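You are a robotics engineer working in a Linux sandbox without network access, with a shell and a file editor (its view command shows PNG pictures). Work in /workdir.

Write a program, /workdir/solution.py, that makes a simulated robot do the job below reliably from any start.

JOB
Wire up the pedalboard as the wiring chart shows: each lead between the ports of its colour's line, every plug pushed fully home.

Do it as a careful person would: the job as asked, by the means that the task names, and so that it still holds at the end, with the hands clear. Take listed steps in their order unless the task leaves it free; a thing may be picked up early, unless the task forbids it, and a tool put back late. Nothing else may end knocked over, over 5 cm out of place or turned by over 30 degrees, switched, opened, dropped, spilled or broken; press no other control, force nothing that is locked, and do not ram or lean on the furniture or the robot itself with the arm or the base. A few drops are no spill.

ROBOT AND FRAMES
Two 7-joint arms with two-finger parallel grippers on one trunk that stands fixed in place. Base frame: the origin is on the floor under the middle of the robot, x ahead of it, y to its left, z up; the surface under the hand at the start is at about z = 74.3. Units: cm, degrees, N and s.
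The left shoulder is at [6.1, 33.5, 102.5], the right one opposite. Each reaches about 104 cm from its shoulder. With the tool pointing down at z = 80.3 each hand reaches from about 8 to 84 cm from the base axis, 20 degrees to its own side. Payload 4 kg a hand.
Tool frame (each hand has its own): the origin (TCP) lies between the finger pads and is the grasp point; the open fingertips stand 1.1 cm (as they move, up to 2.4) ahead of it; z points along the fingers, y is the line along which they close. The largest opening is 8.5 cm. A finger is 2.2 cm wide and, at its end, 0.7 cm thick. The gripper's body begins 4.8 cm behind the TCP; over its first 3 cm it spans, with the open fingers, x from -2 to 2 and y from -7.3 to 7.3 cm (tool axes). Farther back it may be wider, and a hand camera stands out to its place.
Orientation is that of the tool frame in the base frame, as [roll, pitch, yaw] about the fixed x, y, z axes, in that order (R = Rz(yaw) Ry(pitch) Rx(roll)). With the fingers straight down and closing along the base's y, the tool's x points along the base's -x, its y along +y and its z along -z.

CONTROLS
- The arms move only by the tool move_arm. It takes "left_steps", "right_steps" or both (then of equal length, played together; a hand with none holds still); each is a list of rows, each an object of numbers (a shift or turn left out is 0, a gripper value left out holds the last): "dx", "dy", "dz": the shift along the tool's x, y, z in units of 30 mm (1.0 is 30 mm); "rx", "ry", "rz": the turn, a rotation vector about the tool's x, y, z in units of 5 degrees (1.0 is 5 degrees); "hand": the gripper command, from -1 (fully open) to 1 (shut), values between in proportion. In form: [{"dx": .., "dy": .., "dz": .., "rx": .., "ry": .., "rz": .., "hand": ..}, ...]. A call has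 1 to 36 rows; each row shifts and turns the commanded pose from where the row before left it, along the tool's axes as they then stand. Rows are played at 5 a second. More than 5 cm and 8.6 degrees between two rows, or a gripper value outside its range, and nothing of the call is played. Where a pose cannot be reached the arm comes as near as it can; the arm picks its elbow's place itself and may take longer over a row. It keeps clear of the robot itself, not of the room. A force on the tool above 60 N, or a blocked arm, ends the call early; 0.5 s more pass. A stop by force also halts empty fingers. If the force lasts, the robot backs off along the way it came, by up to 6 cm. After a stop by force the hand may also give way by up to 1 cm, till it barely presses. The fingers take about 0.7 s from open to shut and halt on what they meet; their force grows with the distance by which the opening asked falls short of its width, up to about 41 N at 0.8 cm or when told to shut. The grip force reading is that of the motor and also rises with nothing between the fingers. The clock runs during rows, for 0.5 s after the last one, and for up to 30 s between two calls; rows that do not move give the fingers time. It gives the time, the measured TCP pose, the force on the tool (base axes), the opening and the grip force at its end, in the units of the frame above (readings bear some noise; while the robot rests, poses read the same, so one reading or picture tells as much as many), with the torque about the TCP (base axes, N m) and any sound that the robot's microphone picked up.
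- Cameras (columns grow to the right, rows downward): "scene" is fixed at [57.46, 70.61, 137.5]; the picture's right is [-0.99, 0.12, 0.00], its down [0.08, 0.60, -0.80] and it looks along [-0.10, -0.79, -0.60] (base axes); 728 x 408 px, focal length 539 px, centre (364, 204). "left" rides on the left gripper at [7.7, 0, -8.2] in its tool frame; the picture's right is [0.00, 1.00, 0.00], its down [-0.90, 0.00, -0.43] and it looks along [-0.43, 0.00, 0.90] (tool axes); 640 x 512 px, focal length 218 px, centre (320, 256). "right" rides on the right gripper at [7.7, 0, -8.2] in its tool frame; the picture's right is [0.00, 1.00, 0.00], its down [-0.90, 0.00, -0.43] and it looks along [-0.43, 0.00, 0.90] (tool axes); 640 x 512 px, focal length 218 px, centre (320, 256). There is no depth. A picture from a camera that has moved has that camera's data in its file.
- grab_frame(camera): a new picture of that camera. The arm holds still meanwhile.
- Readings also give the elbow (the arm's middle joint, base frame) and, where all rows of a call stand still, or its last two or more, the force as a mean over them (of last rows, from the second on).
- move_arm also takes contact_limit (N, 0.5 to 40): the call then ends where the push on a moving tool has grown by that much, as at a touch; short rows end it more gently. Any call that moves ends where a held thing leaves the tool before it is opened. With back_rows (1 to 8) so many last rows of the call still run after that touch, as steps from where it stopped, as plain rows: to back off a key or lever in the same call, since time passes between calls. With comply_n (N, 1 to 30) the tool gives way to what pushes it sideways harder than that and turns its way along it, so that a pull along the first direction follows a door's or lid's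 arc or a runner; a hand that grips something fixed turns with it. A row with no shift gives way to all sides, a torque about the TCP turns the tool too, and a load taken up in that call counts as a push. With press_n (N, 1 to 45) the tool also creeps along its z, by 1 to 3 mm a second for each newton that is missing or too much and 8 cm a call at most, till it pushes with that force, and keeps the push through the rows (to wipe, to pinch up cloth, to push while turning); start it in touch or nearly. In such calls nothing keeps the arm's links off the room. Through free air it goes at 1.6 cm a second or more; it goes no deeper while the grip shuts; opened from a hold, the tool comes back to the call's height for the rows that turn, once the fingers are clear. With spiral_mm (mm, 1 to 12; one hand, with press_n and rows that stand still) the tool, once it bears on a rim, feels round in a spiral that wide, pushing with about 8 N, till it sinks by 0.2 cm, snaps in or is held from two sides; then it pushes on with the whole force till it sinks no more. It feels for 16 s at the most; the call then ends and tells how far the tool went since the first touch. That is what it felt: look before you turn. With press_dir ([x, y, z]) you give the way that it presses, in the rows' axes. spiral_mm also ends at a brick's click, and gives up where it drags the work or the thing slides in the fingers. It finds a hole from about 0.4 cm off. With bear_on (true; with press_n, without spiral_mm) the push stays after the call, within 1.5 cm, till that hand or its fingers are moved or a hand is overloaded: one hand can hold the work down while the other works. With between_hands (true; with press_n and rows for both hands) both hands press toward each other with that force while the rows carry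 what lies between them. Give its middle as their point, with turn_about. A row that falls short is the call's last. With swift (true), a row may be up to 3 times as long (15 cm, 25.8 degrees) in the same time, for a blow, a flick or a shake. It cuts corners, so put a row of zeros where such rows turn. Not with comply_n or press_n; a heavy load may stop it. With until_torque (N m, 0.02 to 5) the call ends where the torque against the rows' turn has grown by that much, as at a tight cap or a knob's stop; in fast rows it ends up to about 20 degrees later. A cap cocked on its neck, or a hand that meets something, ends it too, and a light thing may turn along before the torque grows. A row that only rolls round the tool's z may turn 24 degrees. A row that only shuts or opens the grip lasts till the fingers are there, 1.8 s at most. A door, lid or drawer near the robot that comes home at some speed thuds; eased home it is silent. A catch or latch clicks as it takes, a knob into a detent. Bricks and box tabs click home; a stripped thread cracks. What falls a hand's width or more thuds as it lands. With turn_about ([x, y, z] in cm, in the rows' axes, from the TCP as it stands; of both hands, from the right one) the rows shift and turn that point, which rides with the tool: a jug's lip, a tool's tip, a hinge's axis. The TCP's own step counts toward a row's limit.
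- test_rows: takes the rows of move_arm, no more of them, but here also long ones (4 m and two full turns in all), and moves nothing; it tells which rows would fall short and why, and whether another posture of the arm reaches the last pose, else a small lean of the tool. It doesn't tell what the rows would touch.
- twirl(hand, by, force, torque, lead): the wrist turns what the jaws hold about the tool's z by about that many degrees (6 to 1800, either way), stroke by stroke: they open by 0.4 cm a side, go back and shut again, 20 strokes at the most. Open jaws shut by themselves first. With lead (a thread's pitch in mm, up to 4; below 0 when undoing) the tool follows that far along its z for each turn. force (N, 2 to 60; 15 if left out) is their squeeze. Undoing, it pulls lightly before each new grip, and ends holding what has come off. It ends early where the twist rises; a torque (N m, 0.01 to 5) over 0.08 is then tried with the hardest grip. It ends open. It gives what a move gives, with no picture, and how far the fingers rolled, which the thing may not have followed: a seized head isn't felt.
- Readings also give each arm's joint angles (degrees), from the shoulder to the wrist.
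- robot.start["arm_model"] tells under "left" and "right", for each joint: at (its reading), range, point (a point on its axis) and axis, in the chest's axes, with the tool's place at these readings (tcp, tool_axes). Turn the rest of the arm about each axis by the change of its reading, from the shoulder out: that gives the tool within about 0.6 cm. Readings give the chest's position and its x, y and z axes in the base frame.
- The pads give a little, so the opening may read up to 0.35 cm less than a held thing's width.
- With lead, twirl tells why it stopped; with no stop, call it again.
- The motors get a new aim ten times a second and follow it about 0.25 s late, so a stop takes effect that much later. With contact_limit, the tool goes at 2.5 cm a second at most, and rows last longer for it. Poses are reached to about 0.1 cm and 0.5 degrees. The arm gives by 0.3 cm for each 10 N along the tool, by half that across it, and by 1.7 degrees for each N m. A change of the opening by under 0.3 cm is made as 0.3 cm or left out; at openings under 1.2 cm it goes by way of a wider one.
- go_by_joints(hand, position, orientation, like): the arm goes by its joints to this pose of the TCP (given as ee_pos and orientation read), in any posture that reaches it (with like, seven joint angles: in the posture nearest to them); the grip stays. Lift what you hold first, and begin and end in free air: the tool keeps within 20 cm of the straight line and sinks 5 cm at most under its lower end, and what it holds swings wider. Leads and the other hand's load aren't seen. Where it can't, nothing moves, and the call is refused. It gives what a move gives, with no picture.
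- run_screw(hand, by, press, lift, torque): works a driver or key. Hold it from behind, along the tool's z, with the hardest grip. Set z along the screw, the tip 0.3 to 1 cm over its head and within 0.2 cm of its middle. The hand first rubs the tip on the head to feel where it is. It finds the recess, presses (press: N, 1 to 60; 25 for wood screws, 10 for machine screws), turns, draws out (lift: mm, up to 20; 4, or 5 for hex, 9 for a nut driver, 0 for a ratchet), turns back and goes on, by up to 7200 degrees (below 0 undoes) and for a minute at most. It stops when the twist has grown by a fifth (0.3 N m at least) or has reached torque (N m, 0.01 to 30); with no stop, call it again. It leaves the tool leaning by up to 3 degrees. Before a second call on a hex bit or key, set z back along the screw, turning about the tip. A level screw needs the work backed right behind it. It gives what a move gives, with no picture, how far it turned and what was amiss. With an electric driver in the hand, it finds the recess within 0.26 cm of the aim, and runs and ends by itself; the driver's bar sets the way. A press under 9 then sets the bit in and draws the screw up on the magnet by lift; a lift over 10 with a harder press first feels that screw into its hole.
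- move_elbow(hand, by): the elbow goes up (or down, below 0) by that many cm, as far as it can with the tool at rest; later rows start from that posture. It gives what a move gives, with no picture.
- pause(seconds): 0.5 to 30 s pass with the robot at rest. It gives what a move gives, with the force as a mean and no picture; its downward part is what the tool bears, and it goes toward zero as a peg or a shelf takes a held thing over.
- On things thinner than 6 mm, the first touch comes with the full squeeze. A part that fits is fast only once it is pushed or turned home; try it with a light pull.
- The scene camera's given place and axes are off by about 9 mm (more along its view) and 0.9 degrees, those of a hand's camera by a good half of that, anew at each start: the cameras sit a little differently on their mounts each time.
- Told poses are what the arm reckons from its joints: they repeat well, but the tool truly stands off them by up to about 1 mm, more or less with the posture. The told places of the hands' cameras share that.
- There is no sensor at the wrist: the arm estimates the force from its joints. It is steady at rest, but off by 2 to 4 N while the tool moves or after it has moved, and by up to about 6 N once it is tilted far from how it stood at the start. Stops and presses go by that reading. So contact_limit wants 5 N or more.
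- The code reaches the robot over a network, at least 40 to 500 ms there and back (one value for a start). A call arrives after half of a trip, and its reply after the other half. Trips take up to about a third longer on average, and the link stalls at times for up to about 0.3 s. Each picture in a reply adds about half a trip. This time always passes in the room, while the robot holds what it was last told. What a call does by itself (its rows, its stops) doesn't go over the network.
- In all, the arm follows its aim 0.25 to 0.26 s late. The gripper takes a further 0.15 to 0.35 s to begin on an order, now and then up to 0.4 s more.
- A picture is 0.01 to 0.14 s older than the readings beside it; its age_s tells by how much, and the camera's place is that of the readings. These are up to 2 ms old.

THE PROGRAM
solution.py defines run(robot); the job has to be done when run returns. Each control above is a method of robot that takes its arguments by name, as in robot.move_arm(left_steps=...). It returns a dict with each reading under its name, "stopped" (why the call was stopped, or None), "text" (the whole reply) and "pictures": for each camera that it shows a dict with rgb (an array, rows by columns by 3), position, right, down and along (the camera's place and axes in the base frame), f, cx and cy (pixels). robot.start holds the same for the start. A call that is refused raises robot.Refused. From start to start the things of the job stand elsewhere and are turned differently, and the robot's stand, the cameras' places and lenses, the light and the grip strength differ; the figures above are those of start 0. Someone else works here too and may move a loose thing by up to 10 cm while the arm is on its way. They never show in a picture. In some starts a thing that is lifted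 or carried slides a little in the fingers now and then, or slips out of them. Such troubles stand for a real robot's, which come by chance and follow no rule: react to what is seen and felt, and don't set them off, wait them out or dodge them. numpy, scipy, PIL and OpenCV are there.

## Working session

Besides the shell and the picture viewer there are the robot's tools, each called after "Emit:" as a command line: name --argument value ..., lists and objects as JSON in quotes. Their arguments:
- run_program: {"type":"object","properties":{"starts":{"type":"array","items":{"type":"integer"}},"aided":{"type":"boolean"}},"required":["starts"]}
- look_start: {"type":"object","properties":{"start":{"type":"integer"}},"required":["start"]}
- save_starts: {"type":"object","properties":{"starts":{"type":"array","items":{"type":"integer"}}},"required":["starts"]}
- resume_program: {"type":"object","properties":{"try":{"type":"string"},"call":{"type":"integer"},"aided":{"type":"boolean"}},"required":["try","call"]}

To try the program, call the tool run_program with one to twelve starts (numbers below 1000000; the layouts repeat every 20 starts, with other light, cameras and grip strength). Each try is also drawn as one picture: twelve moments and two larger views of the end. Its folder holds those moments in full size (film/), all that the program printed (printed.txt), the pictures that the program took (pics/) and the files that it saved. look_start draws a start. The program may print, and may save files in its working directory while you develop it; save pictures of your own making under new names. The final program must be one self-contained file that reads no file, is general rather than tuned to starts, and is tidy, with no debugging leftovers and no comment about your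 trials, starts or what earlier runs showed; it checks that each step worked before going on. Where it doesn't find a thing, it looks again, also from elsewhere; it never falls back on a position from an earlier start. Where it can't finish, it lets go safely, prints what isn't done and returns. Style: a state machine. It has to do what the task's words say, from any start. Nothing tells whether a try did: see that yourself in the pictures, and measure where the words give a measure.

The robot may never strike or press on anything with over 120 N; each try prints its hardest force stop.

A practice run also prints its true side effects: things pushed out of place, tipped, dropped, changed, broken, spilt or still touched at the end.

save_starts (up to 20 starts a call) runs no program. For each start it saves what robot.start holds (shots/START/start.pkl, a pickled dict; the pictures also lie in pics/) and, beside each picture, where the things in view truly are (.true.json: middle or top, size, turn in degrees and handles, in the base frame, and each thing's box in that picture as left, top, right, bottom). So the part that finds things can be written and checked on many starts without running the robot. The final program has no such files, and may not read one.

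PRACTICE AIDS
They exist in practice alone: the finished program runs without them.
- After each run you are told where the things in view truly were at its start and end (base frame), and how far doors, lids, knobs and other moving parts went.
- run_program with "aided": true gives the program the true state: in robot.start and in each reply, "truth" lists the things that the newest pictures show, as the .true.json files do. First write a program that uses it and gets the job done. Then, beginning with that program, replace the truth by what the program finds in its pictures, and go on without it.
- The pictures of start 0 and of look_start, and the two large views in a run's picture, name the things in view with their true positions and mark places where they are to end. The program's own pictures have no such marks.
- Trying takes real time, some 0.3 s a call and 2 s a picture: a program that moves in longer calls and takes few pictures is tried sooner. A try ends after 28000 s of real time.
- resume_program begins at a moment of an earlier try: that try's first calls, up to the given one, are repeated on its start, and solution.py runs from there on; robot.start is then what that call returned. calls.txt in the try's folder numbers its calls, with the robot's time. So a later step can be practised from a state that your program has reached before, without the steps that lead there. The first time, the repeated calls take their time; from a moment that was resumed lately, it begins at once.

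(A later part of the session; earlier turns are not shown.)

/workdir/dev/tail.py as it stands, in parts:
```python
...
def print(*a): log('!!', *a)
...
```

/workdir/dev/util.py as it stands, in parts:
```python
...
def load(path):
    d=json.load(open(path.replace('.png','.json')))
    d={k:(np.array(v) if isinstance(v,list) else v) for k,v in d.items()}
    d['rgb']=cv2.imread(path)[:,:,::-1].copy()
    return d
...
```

```bash
cd /workdir && cat src/40_leads.py src/30_board.py src/35_chart.py
```

```text
# ---------------------------------------------------------------- finding the plugs

@dataclass(frozen=True)
class Kind:
    """The measures of one kind of lead."""
    radius: float       # of a plug's body
    body: float         # its length
    pin: float
    cord: float         # radius
    length: float       # of the cord
    hold: float         # how far behind the body's front the pads' middle belongs


JACK = Kind(radius=0.65, body=3.7, pin=3.0, cord=0.28, length=33.0, hold=2.45)
BARREL = Kind(radius=0.55, body=2.65, pin=0.9, cord=0.19, length=40.0, hold=1.6)
BOOT = 0.95             # the black sleeve between body and cord


@dataclass(frozen=True)
class Plug:
    colour: str
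    kind: Kind
    front: np.ndarray   # where the pin leaves the body
    axis: np.ndarray
    score: float = 0.0

    def point(self, behind):
        return self.front - np.multiply.outer(behind, self.axis)

    @property
    def middle(self):
        return self.point(self.kind.body / 2.0)

    @property
    def grip(self):
        return self.point(self.kind.hold)

    @property
    def tail(self):
        return self.point(self.kind.body + BOOT)


def table_grey(view, board):
    points = board.to_base(flat_grid(-PORT_HEIGHT * UP, np.arange(-28.0, -4.0), np.arange(-28.0, 24.0)))
    return np.median(view.sample(points, np.float32(view.picture["rgb"]))[view.shows(points)], axis=0)


def outline_scores(view, plug, middles, axes, slack):
    """How well each pose of the plug lies on the edges in the picture, give or take `slack`:
    marks up to 1 for its sides, its front, its back, its boot and its filling."""
    kind, half = plug.kind, plug.kind.body / 2.0
    rays = middles - view.eye
    distance = np.linalg.norm(rays, axis=1, keepdims=True)
    across = np.cross(axes, rays / distance)
    sine = np.maximum(np.linalg.norm(across, axis=1, keepdims=True), 0.3)
    slant = (axes * rays).sum(axis=1, keepdims=True) / distance / sine
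    pixel = distance / view.f
    wide = np.maximum(slack, 0.7 * pixel)
    long = np.minimum(wide / sine, 0.45)
    radius, end = kind.radius + 0.4 * pixel, half + 0.5 * pixel / sine      # blur makes the body look larger

    def values(along, side, colour=plug.colour):
        along, side = np.broadcast_arrays(along, side)
        points = middles[:, None] + along[..., None] * axes[:, None] + side[..., None] * (across / sine)[:, None]
        return view.sample(points, view.mask(colour))

    def step(inner, outer):
        return np.clip(inner - outer, -0.3, 1.0).mean(axis=1)

    along, sign = np.tile(np.linspace(0.3 - half, half - 0.3, 5), 2), np.repeat([-1.0, 1.0], 5)
    sides = step(values(along, sign * (radius - wide)), values(along, sign * (radius + wide)))
    edge, side = end + 0.7 * kind.radius * np.abs(slant), np.array([-0.65, 0.65]) * kind.radius
    front = step(values(edge - long, side), values(edge + long, side))
    edge, side = -end + slant * np.where(slant > 0, 0.4, kind.radius), np.array([-0.15, 0.0, 0.15])
    back = step(values(edge + long, side), values(edge - long, side))
    edge = -half - BOOT + 0.25 * slant
    boot = step(values(edge - long, side / 2.0), values(edge + long, side / 2.0))
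    boot = (boot + values(edge + 0.35, side / 2.0, "black").mean(axis=1)) / 2.0
    filling = np.clip(values(along, sign * 0.15 + 0.0 * wide) * 1.5 + 0.5 * (plug.colour == "white"), 0.0, 1.0)
    return np.stack([sides, front, back, boot, filling.mean(axis=1)], axis=1)


OUTLINE_WEIGHTS = np.array([0.4, 0.12, 0.18, 0.2, 0.1])


def fit_plug(views, plug, spread, rounds=7, slack=0.3):
    """Move the plug onto its outline in the views.  `spread` gives the room to search in:
    along it, across it, in height (cm), in heading and in pitch (degrees)."""
    random = np.random.default_rng(0)
    frame = np.array([unit(plug.axis * [1, 1, 0]), unit(np.cross(UP, plug.axis)), UP])
    angles = np.array([heading_of(plug.axis), np.degrees(np.arcsin(plug.axis[2]))])

    def poses(tries):
        return plug.middle + tries[:, :3] @ frame, direction(*(angles + tries[:, 3:]).T).T

    mean, cover = np.zeros(5), np.diag(np.square(spread) + 1e-9)
    for _ in range(rounds):
        tries = mean + random.standard_normal((160, 5)) @ np.linalg.cholesky(cover).T
        tries[0] = mean
        scores = sum(outline_scores(view, plug, *poses(tries), slack) for view in views) @ OUTLINE_WEIGHTS
        best = tries[np.argsort(scores - 0.002 * len(views) * np.abs(angles[1] + tries[:, 4]))[-16:]]
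        mean, cover, slack = best.mean(axis=0), 1.3 * np.cov(best.T) + 0.15 * cover, 0.7 * slack
    middle, axis = poses(mean[None])
    marks = np.mean([outline_scores(view, plug, middle, axis, 0.18)[0] for view in views], axis=0)
    score = min(marks @ OUTLINE_WEIGHTS, 0.3 + 1.2 * marks[[0, 2, 3, 4]].min())
    return replace(plug, front=middle[0] + axis[0] * plug.kind.body / 2.0, axis=axis[0], score=float(score))


def slide_marks(view, plug, back, forth):
    """Shifts of the plug along its axis, and the marks of its outline at each."""
    shifts = np.arange(-back, forth, 0.02)
    middles, axes = plug.middle + np.outer(shifts, plug.axis), np.tile(plug.axis, (len(shifts), 1))
    return shifts, ndimage.gaussian_filter1d(outline_scores(view, plug, middles, axes, 0.12), 4.0, axis=0)


def protrusion_in(views, plug):
    """How far the plug stands out from where it would be when home; None if it is not in its port."""
    found = []
    for view in views:
        if view.shows(plug.point(np.array([1.0, plug.kind.body + BOOT + 1.0]))).all():
            shifts, marks = slide_marks(view, plug, plug.kind.pin, 0.5)
            marks = marks[:, [0, 2, 3, 4]]
            k = marks.sum(axis=1).argmax()
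            if marks[k].min() > 0.4:
                found.append(-shifts[k])
    return float(np.median(found)) if found else None


def plug_guesses(view, colour, kind, height, middle, size):
    """Likely poses of level plugs at this height, in a rectangle of the table."""
    cell = 0.15
    points = flat_grid([*middle[:2], height], *[np.arange(-half, half, cell) for half in size])
    mask = cv2.GaussianBlur(np.clip(view.sample(points, view.cords(colour)), 0.0, 1.0), (0, 0), 0.8)
    reach = np.hypot(*np.mgrid[-9:10, -9:10]) * cell
    core = cv2.erode(mask, (reach < 0.65 * kind.radius).astype(np.uint8))
    thick = cv2.GaussianBlur(core, (0, 0), 2.5) - ndimage.uniform_filter(mask, 35)
    peaks = (thick > 0.06) & (thick == ndimage.maximum_filter(thick, 9)) & view.shows(points)
    places = points[peaks][np.argsort(-thick[peaks])[:25]]
    axes = np.repeat(direction(np.arange(0.0, 360.0, 10.0), np.zeros(36)).T, 9, axis=0)
    shifts = np.tile(np.linspace(-1.2, 1.2, 9), 36)[:, None] * axes
    guesses = []
    for place in places:
        plug = Plug(colour, kind, place, axes[0])
        scores = outline_scores(view, plug, place + shifts, axes, 0.3) @ OUTLINE_WEIGHTS
        k = scores.argmax()
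        if scores[k] > 0.4:
            guesses.append(Plug(colour, kind, place + shifts[k] + axes[k] * kind.body / 2.0, axes[k], scores[k]))
    return guesses


def find_plugs(views, colour, kind, table, middle, size):
    """The plugs of one colour that the views agree on, best first."""
    level, found = table + kind.radius, []
    for first in views:
        for guess in plug_guesses(first, colour, kind, level, middle, size):
            seen = [view for view in views if view.shows(guess.point(np.array([0.0, kind.body + BOOT]))).all()]
            if not seen:
                continue
            lifts = np.arange(0.0, 6.0 if len(seen) > 1 else 0.1, 0.2)
            shifts = np.outer(lifts / (first.eye[2] - level), first.eye - guess.middle)
            axes = np.tile(guess.axis, (len(lifts), 1))
            scores = sum(outline_scores(view, guess, guess.middle + shifts, axes, 0.3) for view in seen)
            guess = replace(guess, front=guess.front + shifts[(scores @ OUTLINE_WEIGHTS - 0.02 * lifts).argmax()])
            if all(np.linalg.norm(guess.middle - other.middle) > 0.5 or other.score < 0.7 for other in found):
                depth = float(len(seen) > 1)
                found.append(fit_plug(seen, guess, [0.25, 0.15, 0.2 * depth, 5.0, 6.0 * depth]))
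    plugs = []
    for plug in sorted(found, key=lambda plug: -plug.score):
        if all(np.linalg.norm(plug.middle - other.middle) > 1.0 for other in plugs):
            plugs.append(plug)
    return plugs


def trace_cord(view, colour, start, heading, length):
    """Follow a cord over the table from a point on it: its course in steps of 1 cm."""
    image = cv2.GaussianBlur(np.clip(view.cords(colour), 0.0, 1.0), (0, 0), 1.0)
    turns = np.array([-24.0, -12.0, -5.0, 0.0, 5.0, 12.0, 24.0])
    paths = (start + np.outer([-0.3, 0.0, 0.3], direction(heading + 90.0)))[:, None]
    headings, scores, best = np.full(3, heading), np.zeros(3), (0.0, paths[1])
    for _ in range(int(length)):
        parent = np.repeat(np.arange(len(paths)), len(turns))
        turn = np.tile(turns, len(paths))
        headings = headings[parent] + turn
        steps = direction(headings, 0.0 * headings).T
        points = paths[parent, -1][:, None] + np.array([0.5, 1.0])[:, None] * steps[:, None]
        scores = scores[parent] + view.sample(points, image).mean(axis=1) - 0.25 - (turn / 60.0) ** 2
        order = np.argsort(-scores)
        cells = np.round(np.column_stack([points[order, 1, :2] / 0.15, headings[order] / 8.0]))
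        keep = order[np.sort(np.unique(cells, axis=0, return_index=True)[1])[:80]]
        paths = np.concatenate([paths[parent[keep]], points[keep, 1:]], axis=1)
        headings, scores = headings[keep], scores[keep]
        if scores[0] > best[0]:
            best = (scores[0], paths[0])
    return best[1]


def cord_piece(plug, course, behind):
    """A place on the plug's cord, described like a plug so that it can be taken like one."""
    kind = replace(plug.kind, radius=plug.kind.cord, body=0.0, pin=0.0, hold=0.0)
    return Plug(plug.colour, kind, course[behind], unit(course[behind - 2] - course[behind + 2]))


def fit_cord(views, piece):
    """Move a piece of cord sideways, up and round till it lies on the cord in every view."""
    side, lift, turn = [part.ravel() for part in np.meshgrid(
        np.arange(-1.5, 1.5, 0.05), np.arange(0.0, 2.5, 0.15), np.arange(-24.0, 25.0, 6.0))]
    middles = piece.front + np.outer(side, unit(np.cross(UP, piece.axis))) + np.outer(lift, UP)
    axes = direction(heading_of(piece.axis) + turn, 0.0 * turn).T
    points = middles[:, None] + np.linspace(-1.3, 1.3, 7)[:, None] * axes[:, None]
    images = [cv2.GaussianBlur(np.clip(view.cords(piece.colour), 0.0, 1.0), (0, 0), 1.5) for view in views]
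    scores = np.mean([view.sample(points, image).mean(axis=1) for view, image in zip(views, images)], axis=0)
    k = np.argmax(scores - 0.03 * lift - 0.02 * np.abs(side))
    return replace(piece, front=middles[k], axis=axes[k], score=float(scores[k]))

# ---------------------------------------------------------------- finding the board

def pedal_colours(hue, saturation):
    """Which pixels have the orange of the fuzz, and which the blue of the echo."""
    return (hue > 10) & (hue < 32) & (saturation > 0.62), (hue > 200) & (hue < 240) & (saturation > 0.4)


def rough_board(view):
    """Find the two pedals side by side, seen from above: how well they fit, and the board's frame."""
    xs, ys = np.arange(15.0, 100.0, 0.5), np.arange(-60.0, 60.0, 0.5)
    points = flat_grid((SURFACE + PORT_HEIGHT + DEVICE_TOP) * UP, xs, ys)
    masks = np.float32(pedal_colours(*hue_and_saturation(view.sample(points))))
    offsets = flat_grid(np.zeros(3), *[np.arange(-20.0, 20.1, 0.5)] * 2)
    best = (0.0, None)
    for yaw in range(-45, 46, 2):
        local = Board(np.zeros(3), yaw).to_board(offsets)
        fits = []
        for mask, middle in zip(masks, (PORTS["FUZZ DC"], PORTS["ECHO DC"])):
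            outside = np.maximum(np.abs(local[..., 0] - 4.0) - 5.0, np.abs(local[..., 1] - middle) - 5.9)
            top, rim = outside < 0, (outside > 0) & (outside < 4.0)
            fits.append(cv2.filter2D(mask, -1, np.float32(top / top.sum() - rim / rim.sum())))
        score = np.minimum(*fits) + 0.5 * np.maximum(*fits) * (np.minimum(*fits) > 0.3)
        if score.max() > best[0]:
            place = points[np.unravel_index(score.argmax(), score.shape)]
            best = (score.max(), Board(place - DEVICE_TOP * UP, float(yaw)))
    return best


def dark_spots(view, points, radius):
    """Where a plane grid of points has round dark spots of this radius."""
    cell = np.linalg.norm(points[0, 1] - points[0, 0])
    grey = cv2.GaussianBlur(view.sample(points).max(axis=2), (0, 0), 0.2 * radius / cell)
    size = int(round(1.65 * radius / cell))
    rows, cols = np.mgrid[-size:size + 1, -size:size + 1]
    reach = np.hypot(rows, cols)
    around = cv2.erode(grey, (np.abs(reach - size + 0.5) < 0.7).astype(np.uint8))
    depth = (around - cv2.GaussianBlur(grey, (0, 0), 0.285 * radius / cell)) / (around + 15.0)
    places = np.argwhere((depth > 0.12) & (depth == ndimage.maximum_filter(depth, 2 * size + 1))).astype(float)
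    for place in places:
        rim = around[int(place[0]), int(place[1])]
        for _ in range(3):
            patch = cv2.getRectSubPix(grey, reach.shape, (place[1], place[0]))
            weight = np.clip((rim - patch) / max(rim - patch.min(), 1.0) - 0.2, 1e-6, 0.45) * (reach < size - 1)
            place += np.array([(weight * rows).sum(), (weight * cols).sum()]) / weight.sum()
    return points[0, 0] + places @ (np.array([points[1, 0], points[0, 1]]) - points[0, 0])


def match_ports(view, board, span):
    """Shift the board by up to `span` till its row of ports lies on dark spots: port -> pixel."""
    face = grid(board.origin, UP, board.axes[:, 1], np.arange(-4.5, 4.5, 0.06), np.arange(-33.0, 30.0, 0.06))
    spots = view.project(dark_spots(view, face, 0.35))
    if len(spots) < 4:
        return {}
    tree = cKDTree(spots)
    ys = np.array(list(PORTS.values()))
    best = np.zeros(4)
    for reach, count, limit in ((span, 15, 7.0), (span / 4.0, 9, 3.0)):
        steps = np.linspace(-reach, reach, count)
        tries = best + np.stack(np.meshgrid(steps[::2], steps, steps / 2.0, steps[::2] / 35.0), -1).reshape(-1, 4)
        x, y, z, slant = tries.T[:, :, None]
        local = np.stack([x + slant * ys, y + ys, z + 0.0 * ys], -1)
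        miss, nearest = tree.query(view.project(board.to_base(local)), distance_upper_bound=limit)
        k = np.argmin((np.minimum(miss, limit) ** 2).sum(axis=1))
        best = tries[k]
    found = {name: spots[spot] for name, spot, off in zip(PORTS, nearest[k], miss[k]) if off < 2.5}
    return found if len(found) >= 4 else {}


def fit_board(board, sightings):
    """Fit the board's place and each camera's mount to sightings: (hand, view, port -> pixel)."""
    hands = list(SIDE)

    def unpack(p):
        return Board(board.origin + p[:3], board.yaw + p[3]), dict(zip(hands, p[4:16].reshape(2, 6)))

    def errors(p):
        trial, mounts = unpack(p)
        parts = [p[4:16] / 0.5, p[16:] / 0.04]
        for (hand, view, ports), wobble in zip(sightings, p[16:].reshape(-1, 3)):
            points = trial.to_base([[0.0, PORTS[name], 0.0] for name in ports]) + wobble
            parts.append((view.remount(mounts[hand]).project(points) - list(ports.values())).ravel() / 0.35)
        return np.concatenate(parts)

    fit = least_squares(errors, np.zeros(16 + 3 * len(sightings)), loss="soft_l1", f_scale=1.5)
    return *unpack(fit.x), 0.35 * np.median(np.abs(errors(fit.x)[len(fit.x) - 4:]))


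# ---------------------------------------------------------------- reading the chart

def chart_dots(view, board, up):
    """The chart's row of dots, one for each port from left to right, in a plane near the chart's own."""
    left = board.axes[:, 1]
    sheet = grid(board.to_base([29.0, 0.0, 12.5]), up, left, np.arange(-8.0, 20.0, 0.1), np.arange(-45.0, 35.0, 0.1))
    spots = dark_spots(view, sheet, 0.55)
    spots = spots[np.argsort(-spots @ left)]
    for first, last in combinations(spots, 2):
        length = np.linalg.norm(last - first)
        if not 24.0 < length < 50.0:
            continue
        along = (spots - first) @ (last - first) / length
        off = np.linalg.norm(np.cross(spots - first, last - first), axis=1) / length
        dots = spots[(off < 0.3) & (along > -0.1) & (along < length + 0.1)]
        if len(dots) == len(PORTS):
            hue, saturation = hue_and_saturation(view.sample((dots[None, :-1] + dots[None, 1:]) / 2.0))
            orange, blue = pedal_colours(hue[0], saturation[0])
            if orange[2:4].all() and blue[5:7].all():
                return dots
    return None


def read_wiring(view, board):
    """Which line leaves which dot of the chart: colour -> its two ports.  None if that is not clear."""
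    up = direction(board.yaw, 70.0)
    dots = chart_dots(view, board, up)
    if dots is None:
        return None
    along, scale = unit(dots[-1] - dots[0]), np.linalg.norm(dots[-1] - dots[0]) / 34.0
    strips = [grid(dot, -up, along, scale * np.linspace(2.4, 3.6, 9), scale * np.linspace(-1.2, 1.2, 25)) for dot in dots]
    marks = {colour: [view.sample(strip, view.mask(colour)).mean(axis=0).max() for strip in strips] for colour in HUES}
    plain = np.max(list(marks.values()), axis=0) < 0.3
    greys = [view.sample(strip).mean(axis=(0, 2)) for strip in strips]
    marks["white"] = plain * np.array([5.0 * np.ptp(grey) / grey.max() for grey in greys])    # by its dark outline
    wiring = {}
    for colour, mark in marks.items():
        third, *ends = np.argsort(mark)[-3:]
        if mark[ends[0]] < max(0.3, 2.0 * mark[third]):
            return None
        wiring[colour] = tuple(list(PORTS)[end] for end in sorted(ends))
    return wiring if len({port for ports in wiring.values() for port in ports}) == 2 * len(wiring) else None
```

```bash
cd /workdir && cat dev/tail.py dev/mk.sh dev/s.sh dev/lib.py dev/plan.py dev/res.py dev/o.py dev/a15.py dev/why.py; ls runs shots | head -80
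```

```text
import pickle as _pk, builtins as _b, sys as _sys, traceback as _tb
np.set_printoptions(precision=2, legacy='1.25', suppress=True, linewidth=200)
_LOG = open('log.txt', 'a', buffering=1)
def log(*a): _b.print(*a, file=_LOG)
def print(*a): log('!!', *a)
_J = {}; _PICS = []
def _look(self, gain=1.0):
    r = self.robot.grab_frame(camera=self.name); j = _J['job']; _J['n'] = _J.get('n', 0) + 1
    _PICS.append(dict(tag=_J['state'], hand=self.name, mount=self.mount, grey=self.grey, pose=astuple(self.pose), gap=self.gap, truth=r.get('truth'),
                      board=j.board and astuple(j.board), held=j.held and (j.held.colour, j.held.front, j.held.axis), port=j.plan and j.plan.port, seated=set(j.scene.seated if j.scene else ()), call=_J['n']))
    _pk.dump(_PICS, open('pics.pkl', 'wb')); _J['truth'] = r.get('truth')
    log('    pic', _J['n'])
    return View(r['pictures'][self.name], self.mount, self.grey / gain)
Arm.look = _look
_call0 = Arm.call
def _call(self, control, **k):
    s = _call0(self, control, **k); _J['n'] = _J.get('n', 0) + 1; p = self.pose; j = _J.get('job')
    rows = k.get(self.name + '_steps', [])
    log('   ', _J['n'], self.name[0], control if control != 'move_arm' else len(rows), {a[:4]: b for a, b in k.items() if 'steps' not in a and a != 'press_dir'} or '', 't%.0f' % self.reply['time'], j.board.to_board(p.pos) if j and j.board else p.pos, 'h%.0f l%.0f r%.0f' % (p.heading, p.lean, p.roll), 'F', np.round(self.force, 1), 'gap', self.gap, self.reply.get('heard') or '', (s or '')[:150], self.read('joint angles') if control != 'move_arm' or 'reach' in self.reply['text'] else '', [l[:200] for l in self.reply['text'].split('\n') if 'reach' in l] or '')
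    return s
Arm.call = _call
def _pl(j, p): return '%s%s h%.0f p%.0f s%.2f' % (p.colour[0], j.board.to_board(p.middle), heading_of(p.axis), np.degrees(np.arcsin(p.axis[2])), p.score)
_init0 = Job.__init__
def _init(self, robot): _init0(self, robot); _J['job'] = self
Job.__init__ = _init
def _enter(self, state):
    n = _J['state'] = state.__name__; log('STATE', n)
    nxt = state()
    if n == 'calibrate': log('  board', self.board, [a.mount for a in self.arms], [a.grey for a in self.arms])
    if n == 'survey': log('  loose', ' | '.join(_pl(self, p) for p in self.scene.loose))
    if n == 'inspect': log('  SEATS', {k: v and round(v, 2) for k, v in self.protrusions.items()})
    if n in ('choose', 'aim') and self.plan:
        g = self.plan.grasp; log('  PLAN' if n == 'choose' else '  aimed', self.plan.action, g.arm.name, _pl(self, g.plug if n == 'choose' else self.seen), 'heading %.0f roll %.0f gap %.1f' % (g.pose.heading, g.pose.roll, g.gap), '->', self.plan.port or (self.board.to_board(self.plan.target.pos), round(self.plan.target.heading)))
    return nxt
Job.enter = _enter
_sh0 = Job.sight_held
def _sh(self):
    r = _sh0(self); log('  SIGHT', r); return r
Job.sight_held = _sh
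_run0 = run
def run(robot):
    try: _run0(robot)
    except Exception: log(_tb.format_exc()); _b.print('CRASH', _tb.format_exc()[-300:])
    j = _J['job']; _b.print('seated', j.scene and len(j.scene.seated), 'moves', j.moves, 'setbacks', j.setbacks, 't', max(a.reply['time'] for a in j.arms))
#!/bin/bash
cd /workdir; cat src/*.py dev/tail.py $@ > solution.py; python -m py_compile solution.py && python -m pyflakes solution.py 2>/dev/null | head
#!/bin/bash
# short story of each run
for d in /workdir/runs/$1; do echo "== $(basename $d)"; awk '/^  PLAN/{gsub(/\[ +/,"[");gsub(/  +/," "); printf "%s.%s.%s ", substr($2,1,1)=="p"?"P":toupper($2), substr($3,1,1), substr($4,1,1)} /^!!/{print "\n   " n " " $0} /^    [0-9]+ /{n=$1} /STATE press_home/{printf "PRESS(%s) ", n} /spir/{printf "spiral(%s) ", n} /SEATS/{s=$0} END{gsub(/[A-Z][A-Z 0-9]+.: /,"",s); print "\n   " s}' $d/log.txt | cut -c1-220; done
import sys,pickle,glob,time,os
sys.path.insert(0,'/workdir/dev'); from util import sheet
for f in sorted(glob.glob('/workdir/src/*.py')): exec(compile(open(f).read(),f,'exec'))
np.set_printoptions(precision=2,suppress=True,linewidth=200)
def calib(k):
    d=pickle.load(open(f'/workdir/runs/008_start{k}/cal.pkl','rb')); c=f'/tmp/cal{k}.pkl'
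    if not os.path.exists(c):
        board=Board(*d['board']); S=[]
        for e in d['data']:
            if e['tag']=='cal':
                v=View(e['pic']); m=match_ports(v,board,2.5)
                if m: S.append((e['hand'],v,m))
        b,m,res=fit_board(board,S); pickle.dump((b.origin,b.yaw,m),open(c,'wb'))
    o,y,m=pickle.load(open(c,'rb'))
    for e in d['data']: e['view']=View(e['pic'],m[e['hand']])
    return Board(o,y),d['data']
KS=[0,2,4,5,7,9,11,14,16,17]
def true_plugs(truth):
    out=[]
    leads={t['name'].split()[0]:t for t in truth if 'lead' in t['name']}
    for t in truth:
        if not t['name'].endswith('plug'): continue
        c=t['name'].split()[0]; ctr=np.array(t['centre'])
        if c not in leads: continue
        ends=np.array(leads[c]['corners']); half=t['size'][2]/2
        e=ends[np.argmin(np.abs(np.linalg.norm(ends-ctr,axis=1)-half))]
        out.append((c,ctr,unit(ctr-e)))
    return out
KIND=dict(red=BARREL,white=BARREL,yellow=JACK,green=JACK)
def tplugs(truth): return [Plug(c,KIND[c],ctr+ax*(0.72 if KIND[c] is JACK else 1.25),ax) for c,ctr,ax in true_plugs(truth)]
def perr(p,T):
    t=min([t for t in T if t.colour==p.colour],key=lambda t:np.linalg.norm(t.middle-p.middle),default=None)
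    if t is None: return np.full(5,9.)
    d=p.middle-t.middle
    return np.array([d@t.axis,d@unit(np.cross(UP,t.axis)),d[2],wrap(heading_of(p.axis)-heading_of(t.axis)),np.degrees(np.arcsin(p.axis[2])-np.arcsin(t.axis[2]))])
from util import load
def pics(run):
    if not os.path.isdir(run): run=sorted(glob.glob(f'/workdir/runs/{run}'))[-1]
    P=pickle.load(open(run+'/pics.pkl','rb')); fs=[f for f in sorted(glob.glob(run+'/pics/*.png'),key=lambda f:int(os.path.basename(f).split('_')[0])) if not os.path.basename(f).startswith('000')]
    fs=fs[len(fs)-len(P):]
    for e,f in zip(P,fs):
        e['file']=f; e['pose']=Pose(*e['pose']); e['board']=e['board'] and Board(*e['board'])
        if e['held']: e['held']=Plug(e['held'][0],KIND[e['held'][0]],*e['held'][1:3])
    return P
def view(e): return View(load(e['file']),e['mount'],e['grey'])
def u8(im,g=0.75): return (255*np.clip(im/255.,0,1)**g).astype(np.uint8)
def label(im,t): im=np.ascontiguousarray(im); cv2.putText(im,t,(3,14),0,.45,(255,255,0),1); return im
def ortho(e,cell=0.13,x=(3,-38),y=(33,-50)):
    b=e['board']; return u8(view(e).sample(grid(b.to_base([0,0,-4.1]),b.axes[:,0],b.axes[:,1],np.arange(*x,-cell),np.arange(*y,-cell))))
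# plan.py RUN [calls...]: replay the planner on recorded survey pairs
exec(open('/workdir/dev/lib.py').read())
W={"white": ("POWER 2", "ECHO DC"), "red": ("POWER 1", "FUZZ DC"),"yellow": ("FUZZ OUT", "ECHO IN"), "green": ("ECHO OUT", "AMP INPUT")}
class R: start={'chest position':[0,0,102.48],'arm_model':{n:dict(point=[0,[6.1,33.5*s,0]]) for n,s in SIDE.items()},**{f'{n}_{k}':v for n in SIDE for k,v in (('orientation',[180,0,180]),('ee_pos',[40,0,100]))}}
def pl(b,p): return '%s%s h%.0f s%.2f'%(p.colour[0],np.round(b.to_board(p.middle),1),heading_of(p.axis),p.score)
def scenes(run,calls=None):
    P=pics(run)
    for i,e in enumerate(P[:-1]):
        if e['tag']=='survey' and P[i-1]['tag']!='survey' or (e['tag']=='survey' and P[i+1]['tag']=='survey' and calls and e['call'] in calls):
            if calls and e['call'] not in calls: continue
            sc=Scene(e['board'],W); sc.seated=e['seated']; sc.views=[v.balance(table_grey(v,e['board'])) for v in (view(e),view(P[i+1]))]; sc.add_plugs(sc.views); sc.add_stand_ins()
            arms=[Arm(R,n) for n in SIDE]
            yield e,sc,Planner(sc,arms),[a for a in arms if a.name==e['hand']][0]
if __name__=='__main__':
    for e,sc,pn,arm in scenes(sys.argv[1],[int(a) for a in sys.argv[2:]]):
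        t=time.time(); p=pn.next_plan(arm); b=sc.board
        print(e['call'],' | '.join(pl(b,q) for q in sc.loose))
        print('   ',p and (p.action,p.grasp.arm.name,pl(b,p.grasp.plug),p.grasp.pose.roll,p.port or b.to_board(p.target.pos)),'%.1fs'%(time.time()-t))
# usage: res.py RUN CALL [state] -> writes /tmp/res.py (dev tail part that restores the job's state)
exec(open('/workdir/dev/lib.py').read())
import base64
P=pics(sys.argv[1]); call=int(sys.argv[2]); state=sys.argv[3] if len(sys.argv)>3 else 'survey'
before=[e for e in P if e['call']<=call+1]; after=[e for e in P if e['call']>call] or before[-1:]
last={e['hand']:e for e in P if e['tag'] not in('calibrate','find_board')}
for e in before:
    if e['tag'] not in('calibrate','find_board'): last[e['hand']]=e
S=dict(board=([float(x) for x in after[0]['board'].origin],float(after[0]['board'].yaw)),seated=sorted(after[0]['seated']),hand=before[-1]['hand'],
       cam={h:([float(x) for x in e['mount']],[float(x) for x in e['grey']*np.ones(3)]) for h,e in last.items()})
open('/tmp/res.py','w').write(f'''
_S={S!r}
_ai0=Arm.__init__
def _ai(self,robot,name):
    robot.start.setdefault('arm_model',{{n:dict(point=[0,[6.1,33.5*s,0.0]]) for n,s in SIDE.items()}})
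    _ai0(self,robot,name)
Arm.__init__=_ai
def _prep(self):
    self.board=Board(np.array(_S['board'][0]),_S['board'][1]); _J['n']={call}
    self.scene=Scene(self.board,{{"green": ("ECHO OUT", "AMP INPUT"), "yellow": ("FUZZ OUT", "ECHO IN"), "white": ("POWER 2", "ECHO DC"), "red": ("POWER 1", "FUZZ DC")}}); self.scene.seated=set(_S["seated"]); self.planner=Planner(self.scene,self.arms)
    for a in self.arms:
        if a.name in _S['cam']: a.mount,a.grey=map(np.array,_S['cam'][a.name])
        if a.name==_S['hand']: self.arm=a
    return getattr(self,{state!r})
Job.prepare=_prep
''')
print(S['seated'],S['hand'])
exec(open('/workdir/dev/lib.py').read())
# o.py RUN COLS CELL tag|call...
P=pics(sys.argv[1]); w=sys.argv[4:]
sheet([label(ortho(e,float(sys.argv[3])),'%d %s'%(e['call'],e['tag'])) for e in P if e['tag'] in w or str(e['call']) in w],int(sys.argv[2]),'/tmp/m0.png')
# recall of the survey against truth
__name__='x'; exec(open('/workdir/dev/plan.py').read())
for r in sys.argv[1:]:
  for d in sorted(glob.glob(f'/workdir/runs/{r}')):
    n=0; t0=time.time()
    for e,sc,pn,arm in scenes(d):
        b=sc.board; T=[t for t in tplugs(e['truth']) if b.to_board(t.middle)[2]<-0.8 or b.to_board(t.middle)[0]<-5]; n+=1
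        miss=[pl(b,t) for t in T if min([np.linalg.norm(t.middle-p.middle) for p in sc.loose if p.colour==t.colour and p.score>0],default=9)>1.5]
        false=[pl(b,p) for p in sc.loose if min([np.linalg.norm(t.middle-p.middle) for t in T if p.colour==t.colour],default=9)>1.5]
        if any(b.to_board(t.middle)[1]>29 for t in T) and len(miss)<2 and len(false)<2: continue
        if miss or false: print(d[-10:],e['call'],'missed',miss,'false',false)
    print(d[-10:],n,'%.1f s each'%((time.time()-t0)/n))
__name__='x'; exec(open('/workdir/dev/plan.py').read())
ims=[]
for a in sys.argv[1:]:
  run,call,col=a.split(':')
  for e,sc,pn,arm in scenes(run,[int(call)]):
    b=sc.board; T=[t for t in tplugs(e['truth']) if t.colour[0]==col and min([np.linalg.norm(t.middle-p.middle) for p in sc.loose if p.colour==t.colour and p.score>0],default=9)>1.5 and b.to_board(t.middle)[2]<-1]
    for t in T:
        print(a,pl(b,t))
        for v in sc.views:
            print('  ',v.shows(t.middle),outline_scores(v,t,t.middle[None],t.axis[None],0.18)[0], v.sample(t.middle[None,None])[0,0],[pl(b,g) for g in plug_guesses(v,t.colour,t.kind,b.table+t.kind.radius,b.to_base([-18,-6,0]),(21,44)) if np.linalg.norm(g.middle-t.middle)<3])
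            ims.append(u8(v.sample(grid(t.middle,b.axes[:,0],b.axes[:,1],np.arange(4,-4,-.04),np.arange(5,-5,-.04)))))
        print('  ',[pl(b,g) for g in find_plugs(sc.views,t.colour,t.kind,b.table,b.to_base([-18,-6,0]),(21,44))[:4]])
sheet(ims,6,'/tmp/m0.png')
runs:
002_start0
003_start0
004_start0
005_start0
006_start0
007_start2
007_start9
008_start0
008_start11
008_start14
008_start16
008_start17
008_start2
008_start4
008_start5
008_start7
008_start9
009_start11
009_start14
009_start5
010_start11
011_start14
012_start11
012_start14
012_start4
012_start5
013_start0
013_start14
013_start5
014_start0
014_start13
014_start2
014_start4

shots:
0
1
10
11
12
13
14
15
16
17
18
19
2
3
4
5
6
7
8
9
```

```bash
cd /workdir && ls shots/0 shots/0/pics runs/014_start2 | head -40; python dev/o.py 014_start2 4 0.2 survey >/dev/null; dev/s.sh '014*'
```

```text
runs/014_start2:
calls.txt
film
film.png
log.txt
pics
pics.pkl
printed.txt
solution.py

shots/0:
pics
start.pkl

shots/0/pics:
000_left.json
000_left.png
000_left.true.json
000_right.json
000_right.png
000_right.true.json
000_scene.json
000_scene.png
000_scene.true.json
== 014_start0
TUG.r.w P.r.g P.r.g P.r.y P.l.y TUG.l.w 
   147 !! aim: the white lead cannot be taken as it lies
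TUG.l.w TUG.l.w P.l.w P.l.w P.r.r P.l.r 
     SEATS {'-0.08, '-0.1, '-0.04, '-0.08, '-0.08, '-0.1, '0.02, '-0.02}
== 014_start13
TUG.r.w P.r.g P.l.g P.l.y P.l.y 
   137 !! pick: the fingers met something 0.32 cm too high
P.l.y TUG.l.w P.r.w P.l.w P.l.r P.l.r 
     SEATS {'-0.12, '-0.11, '-0.04, '-0.08, '-0.06, '-0.06, '-0.03, '-0.0}
== 014_start2
TUG.l.w 
   41 !! aim: the white lead cannot be taken as it lies
TUG.l.g TUG.l.w TUG.l.g TUG.l.w 
   114 !! aim: the white lead cannot be taken as it lies
TUG.l.w 
   130 !! aim: the white lead cannot be taken as it lies
TUG.l.w P.r.g 
   166 !! aim: the green lead cannot be taken as it lies
TUG.r.g TUG.r.g RELAY.l.g P.r.g TUG.l.g P.l.g P.l.y P.l.y RELAY.l.w RELAY.l.w RELAY.r.w RELAY.r.w RELAY.r.w P.l.w 
   447 !! aim: the white lead cannot be taken as it lies
RELAY.l.w 
   464 !! aim: the white lead cannot be taken as it lies

   469 !! inspect: the left arm did not arrive: it fell short

   472 !! inspect: the left arm did not arrive: it fell short

   475 !! inspect: the left arm did not arrive: it fell short

   478 !! inspect: the left arm did not arrive: it fell short
RELAY.l.w RELAY.r.w RELAY.l.w 
   535 !! aim: the white lead cannot be taken as it lies

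   540 !! inspect: the left arm did not arrive: it fell short

   543 !! inspect: the left arm did not arrive: it fell short

   546 !! inspect: the left arm did not arrive: it fell short

   549 !! inspect: the left arm did not arrive: it fell short

   552 !! inspect: the left arm did not arrive: it fell short

   557 !! inspect: the left arm did not arrive: it fell short

   560 !! inspect: the left arm did not arrive: it fell short

   565 !! inspect: the left arm did not arrive: it fell short

   568 !! inspect: the left arm did not arrive: it fell short

   573 !! inspect: the left arm did not arrive: it fell short

   576 !! inspect: the left arm did not arrive: it fell short

   581 !! inspect: the left arm did not arrive: it fell short

   584 !! inspect: the left arm did not arrive: it fell short

   589 !! inspect: the left arm did not arrive: it fell short

   592 !! inspect: the left arm did not arrive: it fell short

   597 !! inspect: the left arm did not arrive: it fell short

   600 !! inspect: the left arm did not arrive: it fell short

   605 !! inspect: the left arm did not arrive: it fell short

   608 !! inspect: the left arm did not arrive: it fell short

   613 !! inspect: the left arm did not arrive: it fell short

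   616 !! inspect: the left arm did not arrive: it fell short

   621 !! inspect: the left arm did not arrive: it fell short

   624 !! inspect: the left arm did not arrive: it fell short

   629 !! inspect: the left arm did not arrive: it fell short

   632 !! inspect: the left arm did not arrive: it fell short

   637 !! inspect: the left arm did not arrive: it fell short

   640 !! inspect: the left arm did not arrive: it fell short

   645 !! inspect: the left arm did not arrive: it fell short

   648 !! inspect: the left arm did not arrive: it fell short

   652 !! Not done: the white plug is not home in POWER 2.

   652 !! Not done: the white plug is not home in ECHO DC.

   652 !! Not done: the red plug is not home in POWER 1.

   652 !! Not done: the red plug is not home in FUZZ DC.

     SEATS {'-0.08, '-0.07, '-0.08, '-0.04, 'None, 'None, 'None, 'None}
== 014_start4
TUG.r.w P.r.g P.r.g 
   79 !! aim: the green lead cannot be taken as it lies
P.r.g 
   95 !! aim: the green lead cannot be taken as it lies
RELAY.l.g P.l.g P.r.y P.l.y P.r.w P.l.w P.r.r P.l.r 
     SEATS {'-0.08, '-0.07, '-0.08, '-0.06, '-0.1, '-0.04, '-0.02, '-0.04}
```

View /workdir/start0/pics/000_scene.png

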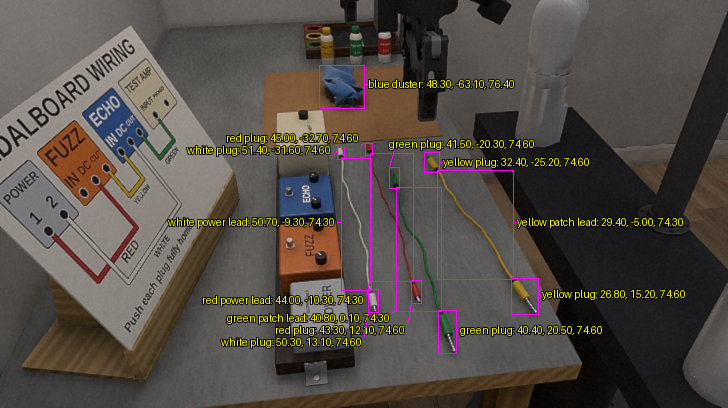

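View /tmp/m0.png

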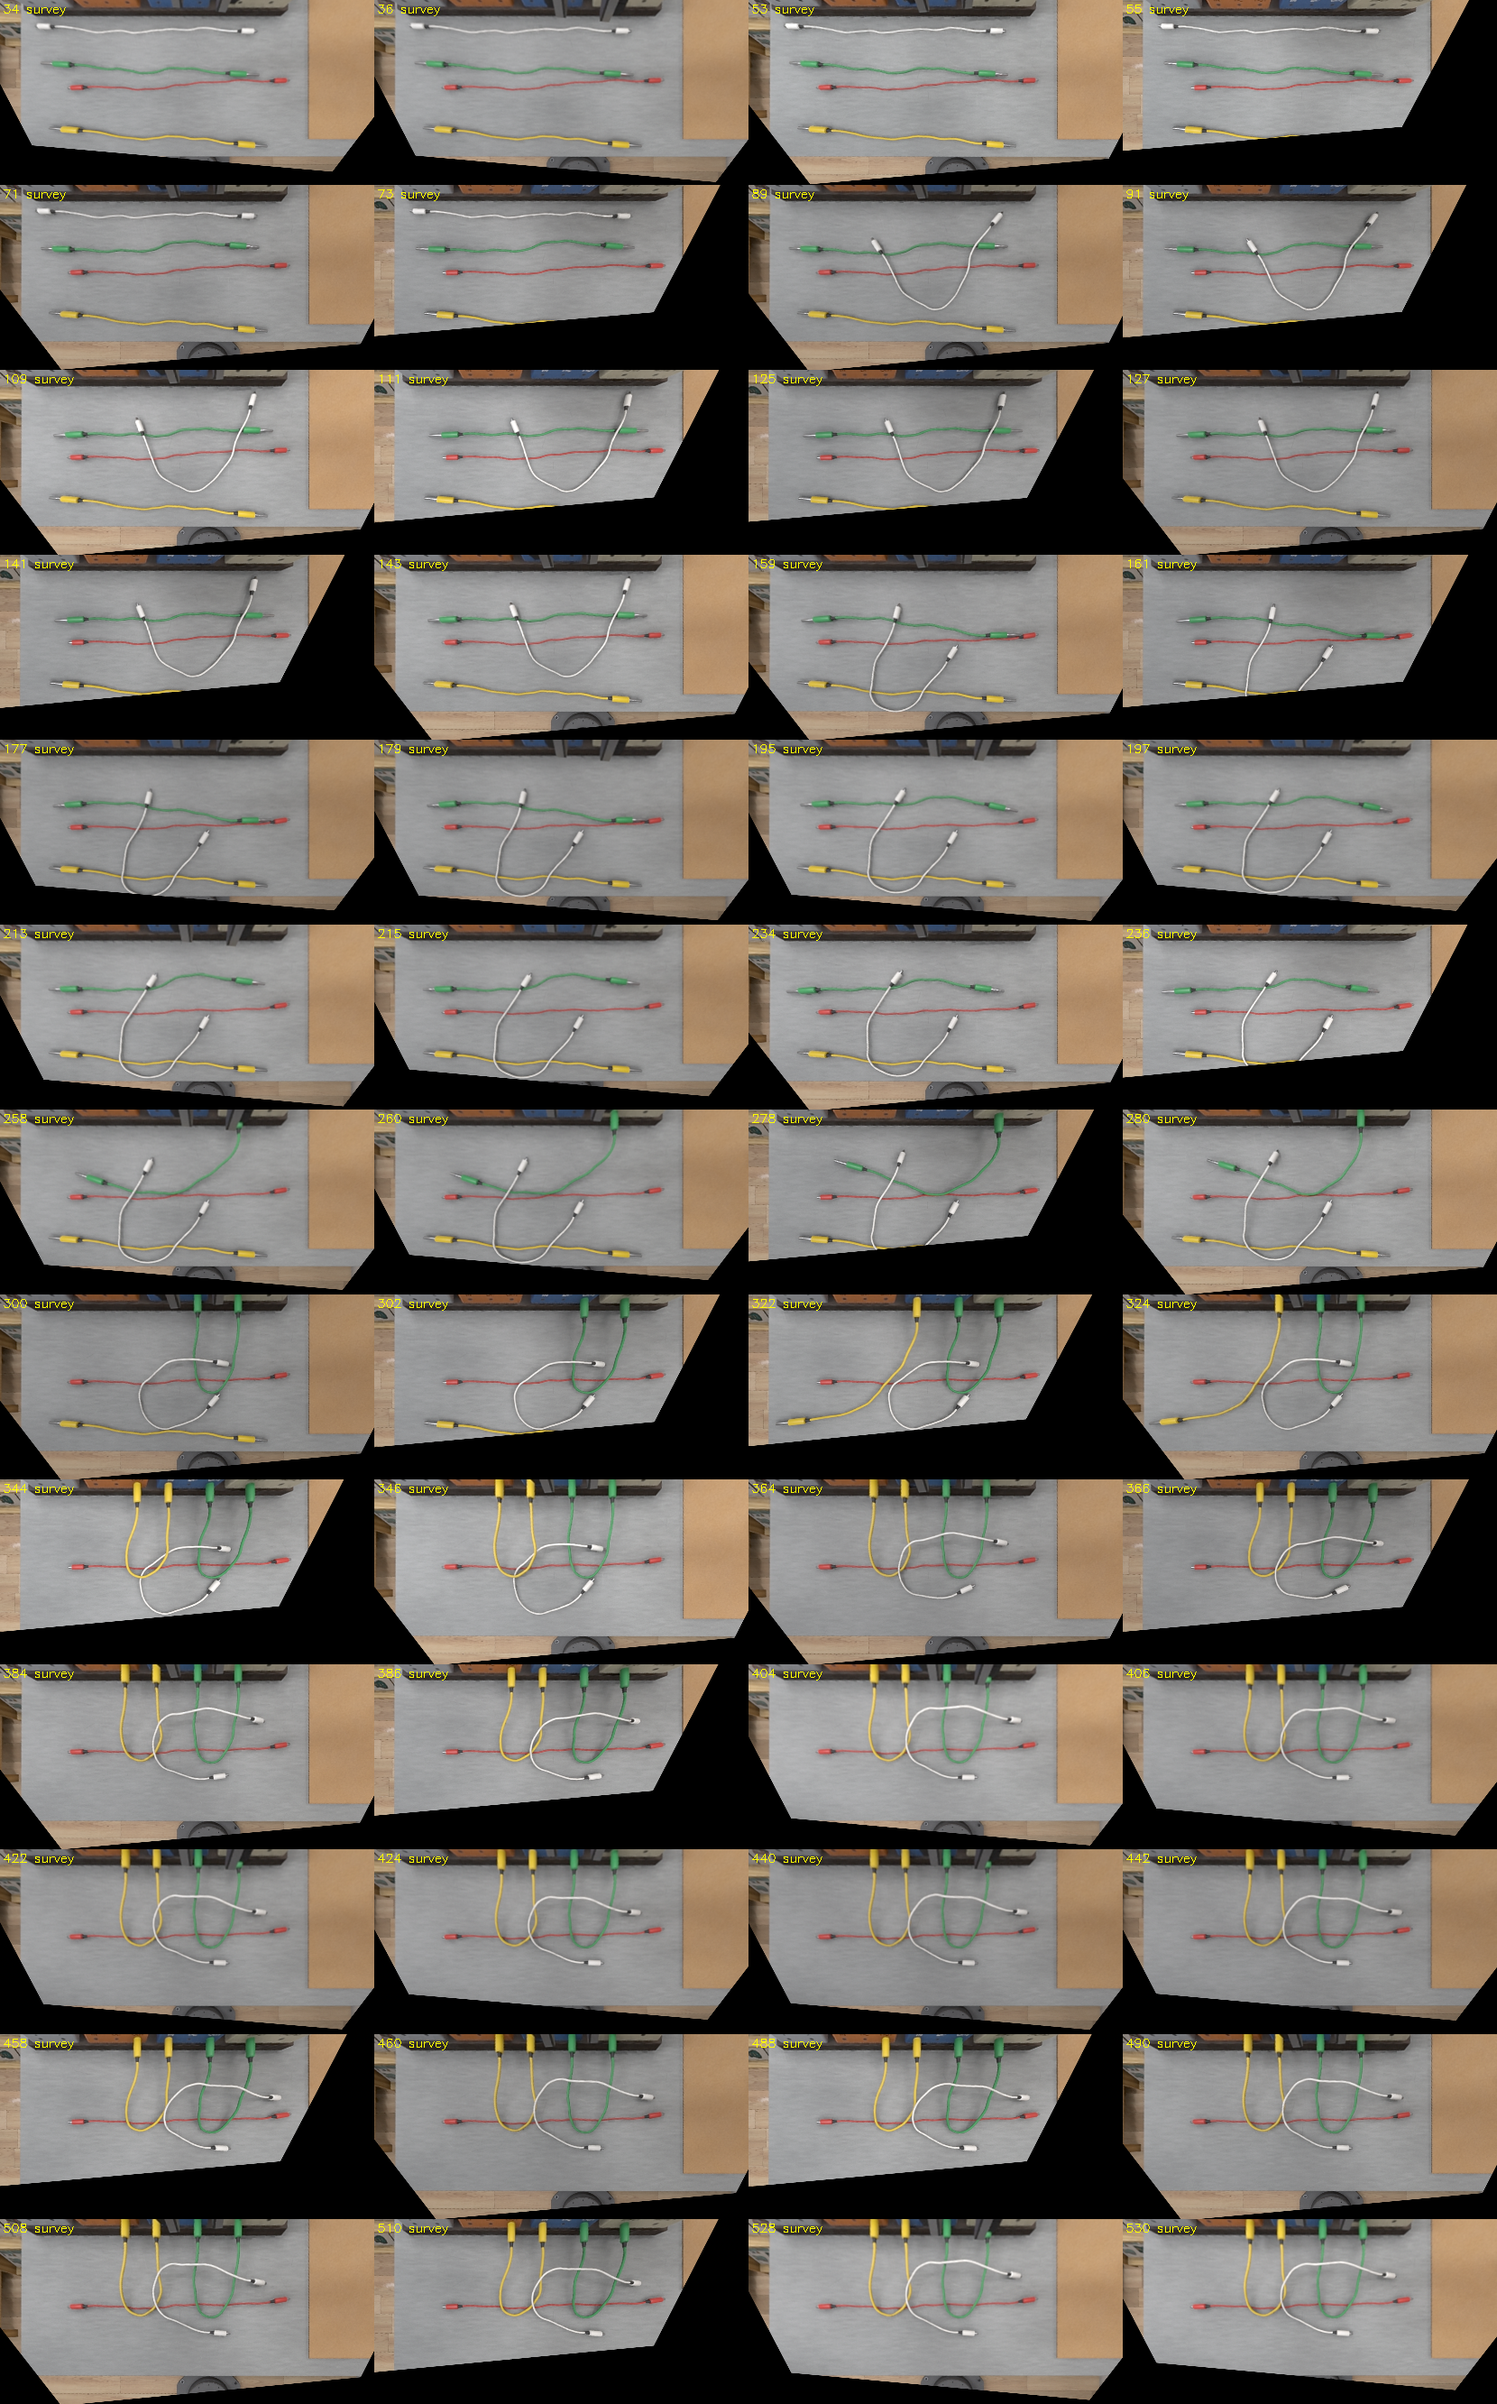

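```bash
cd /workdir && cat dev/util.py; python - <<'E'
import json
t=json.load(open('shots/2/pics/000_scene.true.json'))
for x in (t if isinstance(t,list) else t.get('things',t)): print(x)
E
```

```text
import numpy as np, pickle, json, cv2, glob
def load(path):
    d=json.load(open(path.replace('.png','.json')))
    d={k:(np.array(v) if isinstance(v,list) else v) for k,v in d.items()}
    d['rgb']=cv2.imread(path)[:,:,::-1].copy()
    return d
def ray(p,u,v):
    d=p['along']+p['right']*(u-p['cx'])/p['f']+p['down']*(v-p['cy'])/p['f']
    return d/np.linalg.norm(d)
def proj(p,X):
    d=np.asarray(X)-p['position']; z=d@p['along']
    return np.stack([p['cx']+p['f']*(d@p['right'])/z,p['cy']+p['f']*(d@p['down'])/z],-1)
def tri(obs):
    A=np.zeros((3,3));b=np.zeros(3)
    for p,u,v in obs:
        d=ray(p,u,v);M=np.eye(3)-np.outer(d,d);A+=M;b+=M@p['position']
    X=np.linalg.solve(A,b)
    return X,[np.round(proj(p,X)-[u,v],1) for p,u,v in obs]
def sheet(ims,cols,path,scale=1):
    ims=[cv2.resize(i,None,fx=scale,fy=scale,interpolation=cv2.INTER_CUBIC if scale>1 else cv2.INTER_AREA) if scale!=1 else i for i in ims]
    h=max(i.shape[0] for i in ims);w=max(i.shape[1] for i in ims)
    W=np.zeros((h*((len(ims)+cols-1)//cols),w*cols,3),np.uint8)
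    for k,i in enumerate(ims):
        W[(k//cols)*h:(k//cols)*h+i.shape[0],(k%cols)*w:(k%cols)*w+i.shape[1]]=i
    cv2.imwrite(path,W[:,:,::-1])
{'name': 'yellow patch lead', 'centre': [42.4, 11.9, 74.3], 'corners': [[41.2, -4.8, 74.6], [41.2, -4.8, 74.6], [44.0, 28.5, 74.6], [44.0, 28.5, 74.6]], 'top_z': 74.7, 'box': [365, 256, 489, 340]}
{'name': 'yellow plug', 'centre': [44.3, 32.2, 74.6], 'size': [1.3, 1.4, 7.4], 'yaw': 3.0, 'tilt': 90, 'foot_top_z': [74.0, 75.3], 'box': [323, 337, 367, 368]}
{'name': 'yellow plug', 'centre': [40.9, -8.5, 74.6], 'size': [1.3, 1.4, 7.4], 'yaw': 16.0, 'tilt': 90, 'foot_top_z': [74.0, 75.3], 'box': [487, 243, 509, 259]}
{'name': 'green patch lead', 'centre': [57.5, 13.7, 74.3], 'corners': [[56.7, -3.0, 74.6], [56.7, -3.0, 74.6], [58.5, 30.4, 74.6], [58.5, 30.4, 74.6]], 'top_z': 74.7, 'box': [273, 239, 406, 312]}
{'name': 'green plug', 'centre': [58.6, 34.0, 74.6], 'size': [1.3, 1.4, 7.4], 'yaw': 8.0, 'tilt': 90, 'foot_top_z': [74.0, 75.3], 'box': [229, 309, 274, 336]}
{'name': 'green plug', 'centre': [56.5, -6.7, 74.6], 'size': [1.3, 1.4, 7.4], 'yaw': 4.0, 'tilt': 90, 'foot_top_z': [74.0, 75.3], 'box': [404, 227, 428, 241]}
{'name': 'red power lead', 'centre': [54.1, 7.4, 74.3], 'corners': [[53.6, 27.6, 74.6], [55.0, -12.8, 74.6], [55.0, -12.8, 74.6], [53.6, 27.6, 74.6]], 'top_z': 74.6, 'box': [312, 225, 439, 314]}
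{'name': 'red plug', 'centre': [53.5, 29.8, 74.6], 'size': [1.1, 1.2, 4.4], 'yaw': 74.0, 'tilt': 90, 'foot_top_z': [74.0, 75.1], 'box': [290, 313, 314, 330]}
{'name': 'red plug', 'centre': [55.0, -15.0, 74.6], 'size': [1.1, 1.2, 4.4], 'yaw': 13.0, 'tilt': 90, 'foot_top_z': [74.0, 75.1], 'box': [437, 218, 449, 227]}
{'name': 'white power lead', 'centre': [66.3, 14.6, 74.3], 'corners': [[66.9, 34.8, 74.6], [66.0, -5.6, 74.6], [66.0, -5.6, 74.6], [66.9, 34.8, 74.6]], 'top_z': 74.6, 'box': [208, 224, 372, 307]}
{'name': 'white plug', 'centre': [66.9, 36.9, 74.6], 'size': [1.1, 1.2, 4.4], 'yaw': 12.0, 'tilt': 90, 'foot_top_z': [74.0, 75.1], 'box': [181, 305, 209, 321]}
{'name': 'white plug', 'centre': [65.9, -7.8, 74.6], 'size': [1.1, 1.2, 4.4], 'yaw': 6.0, 'tilt': 90, 'foot_top_z': [74.0, 75.1], 'box': [371, 217, 385, 226]}
```

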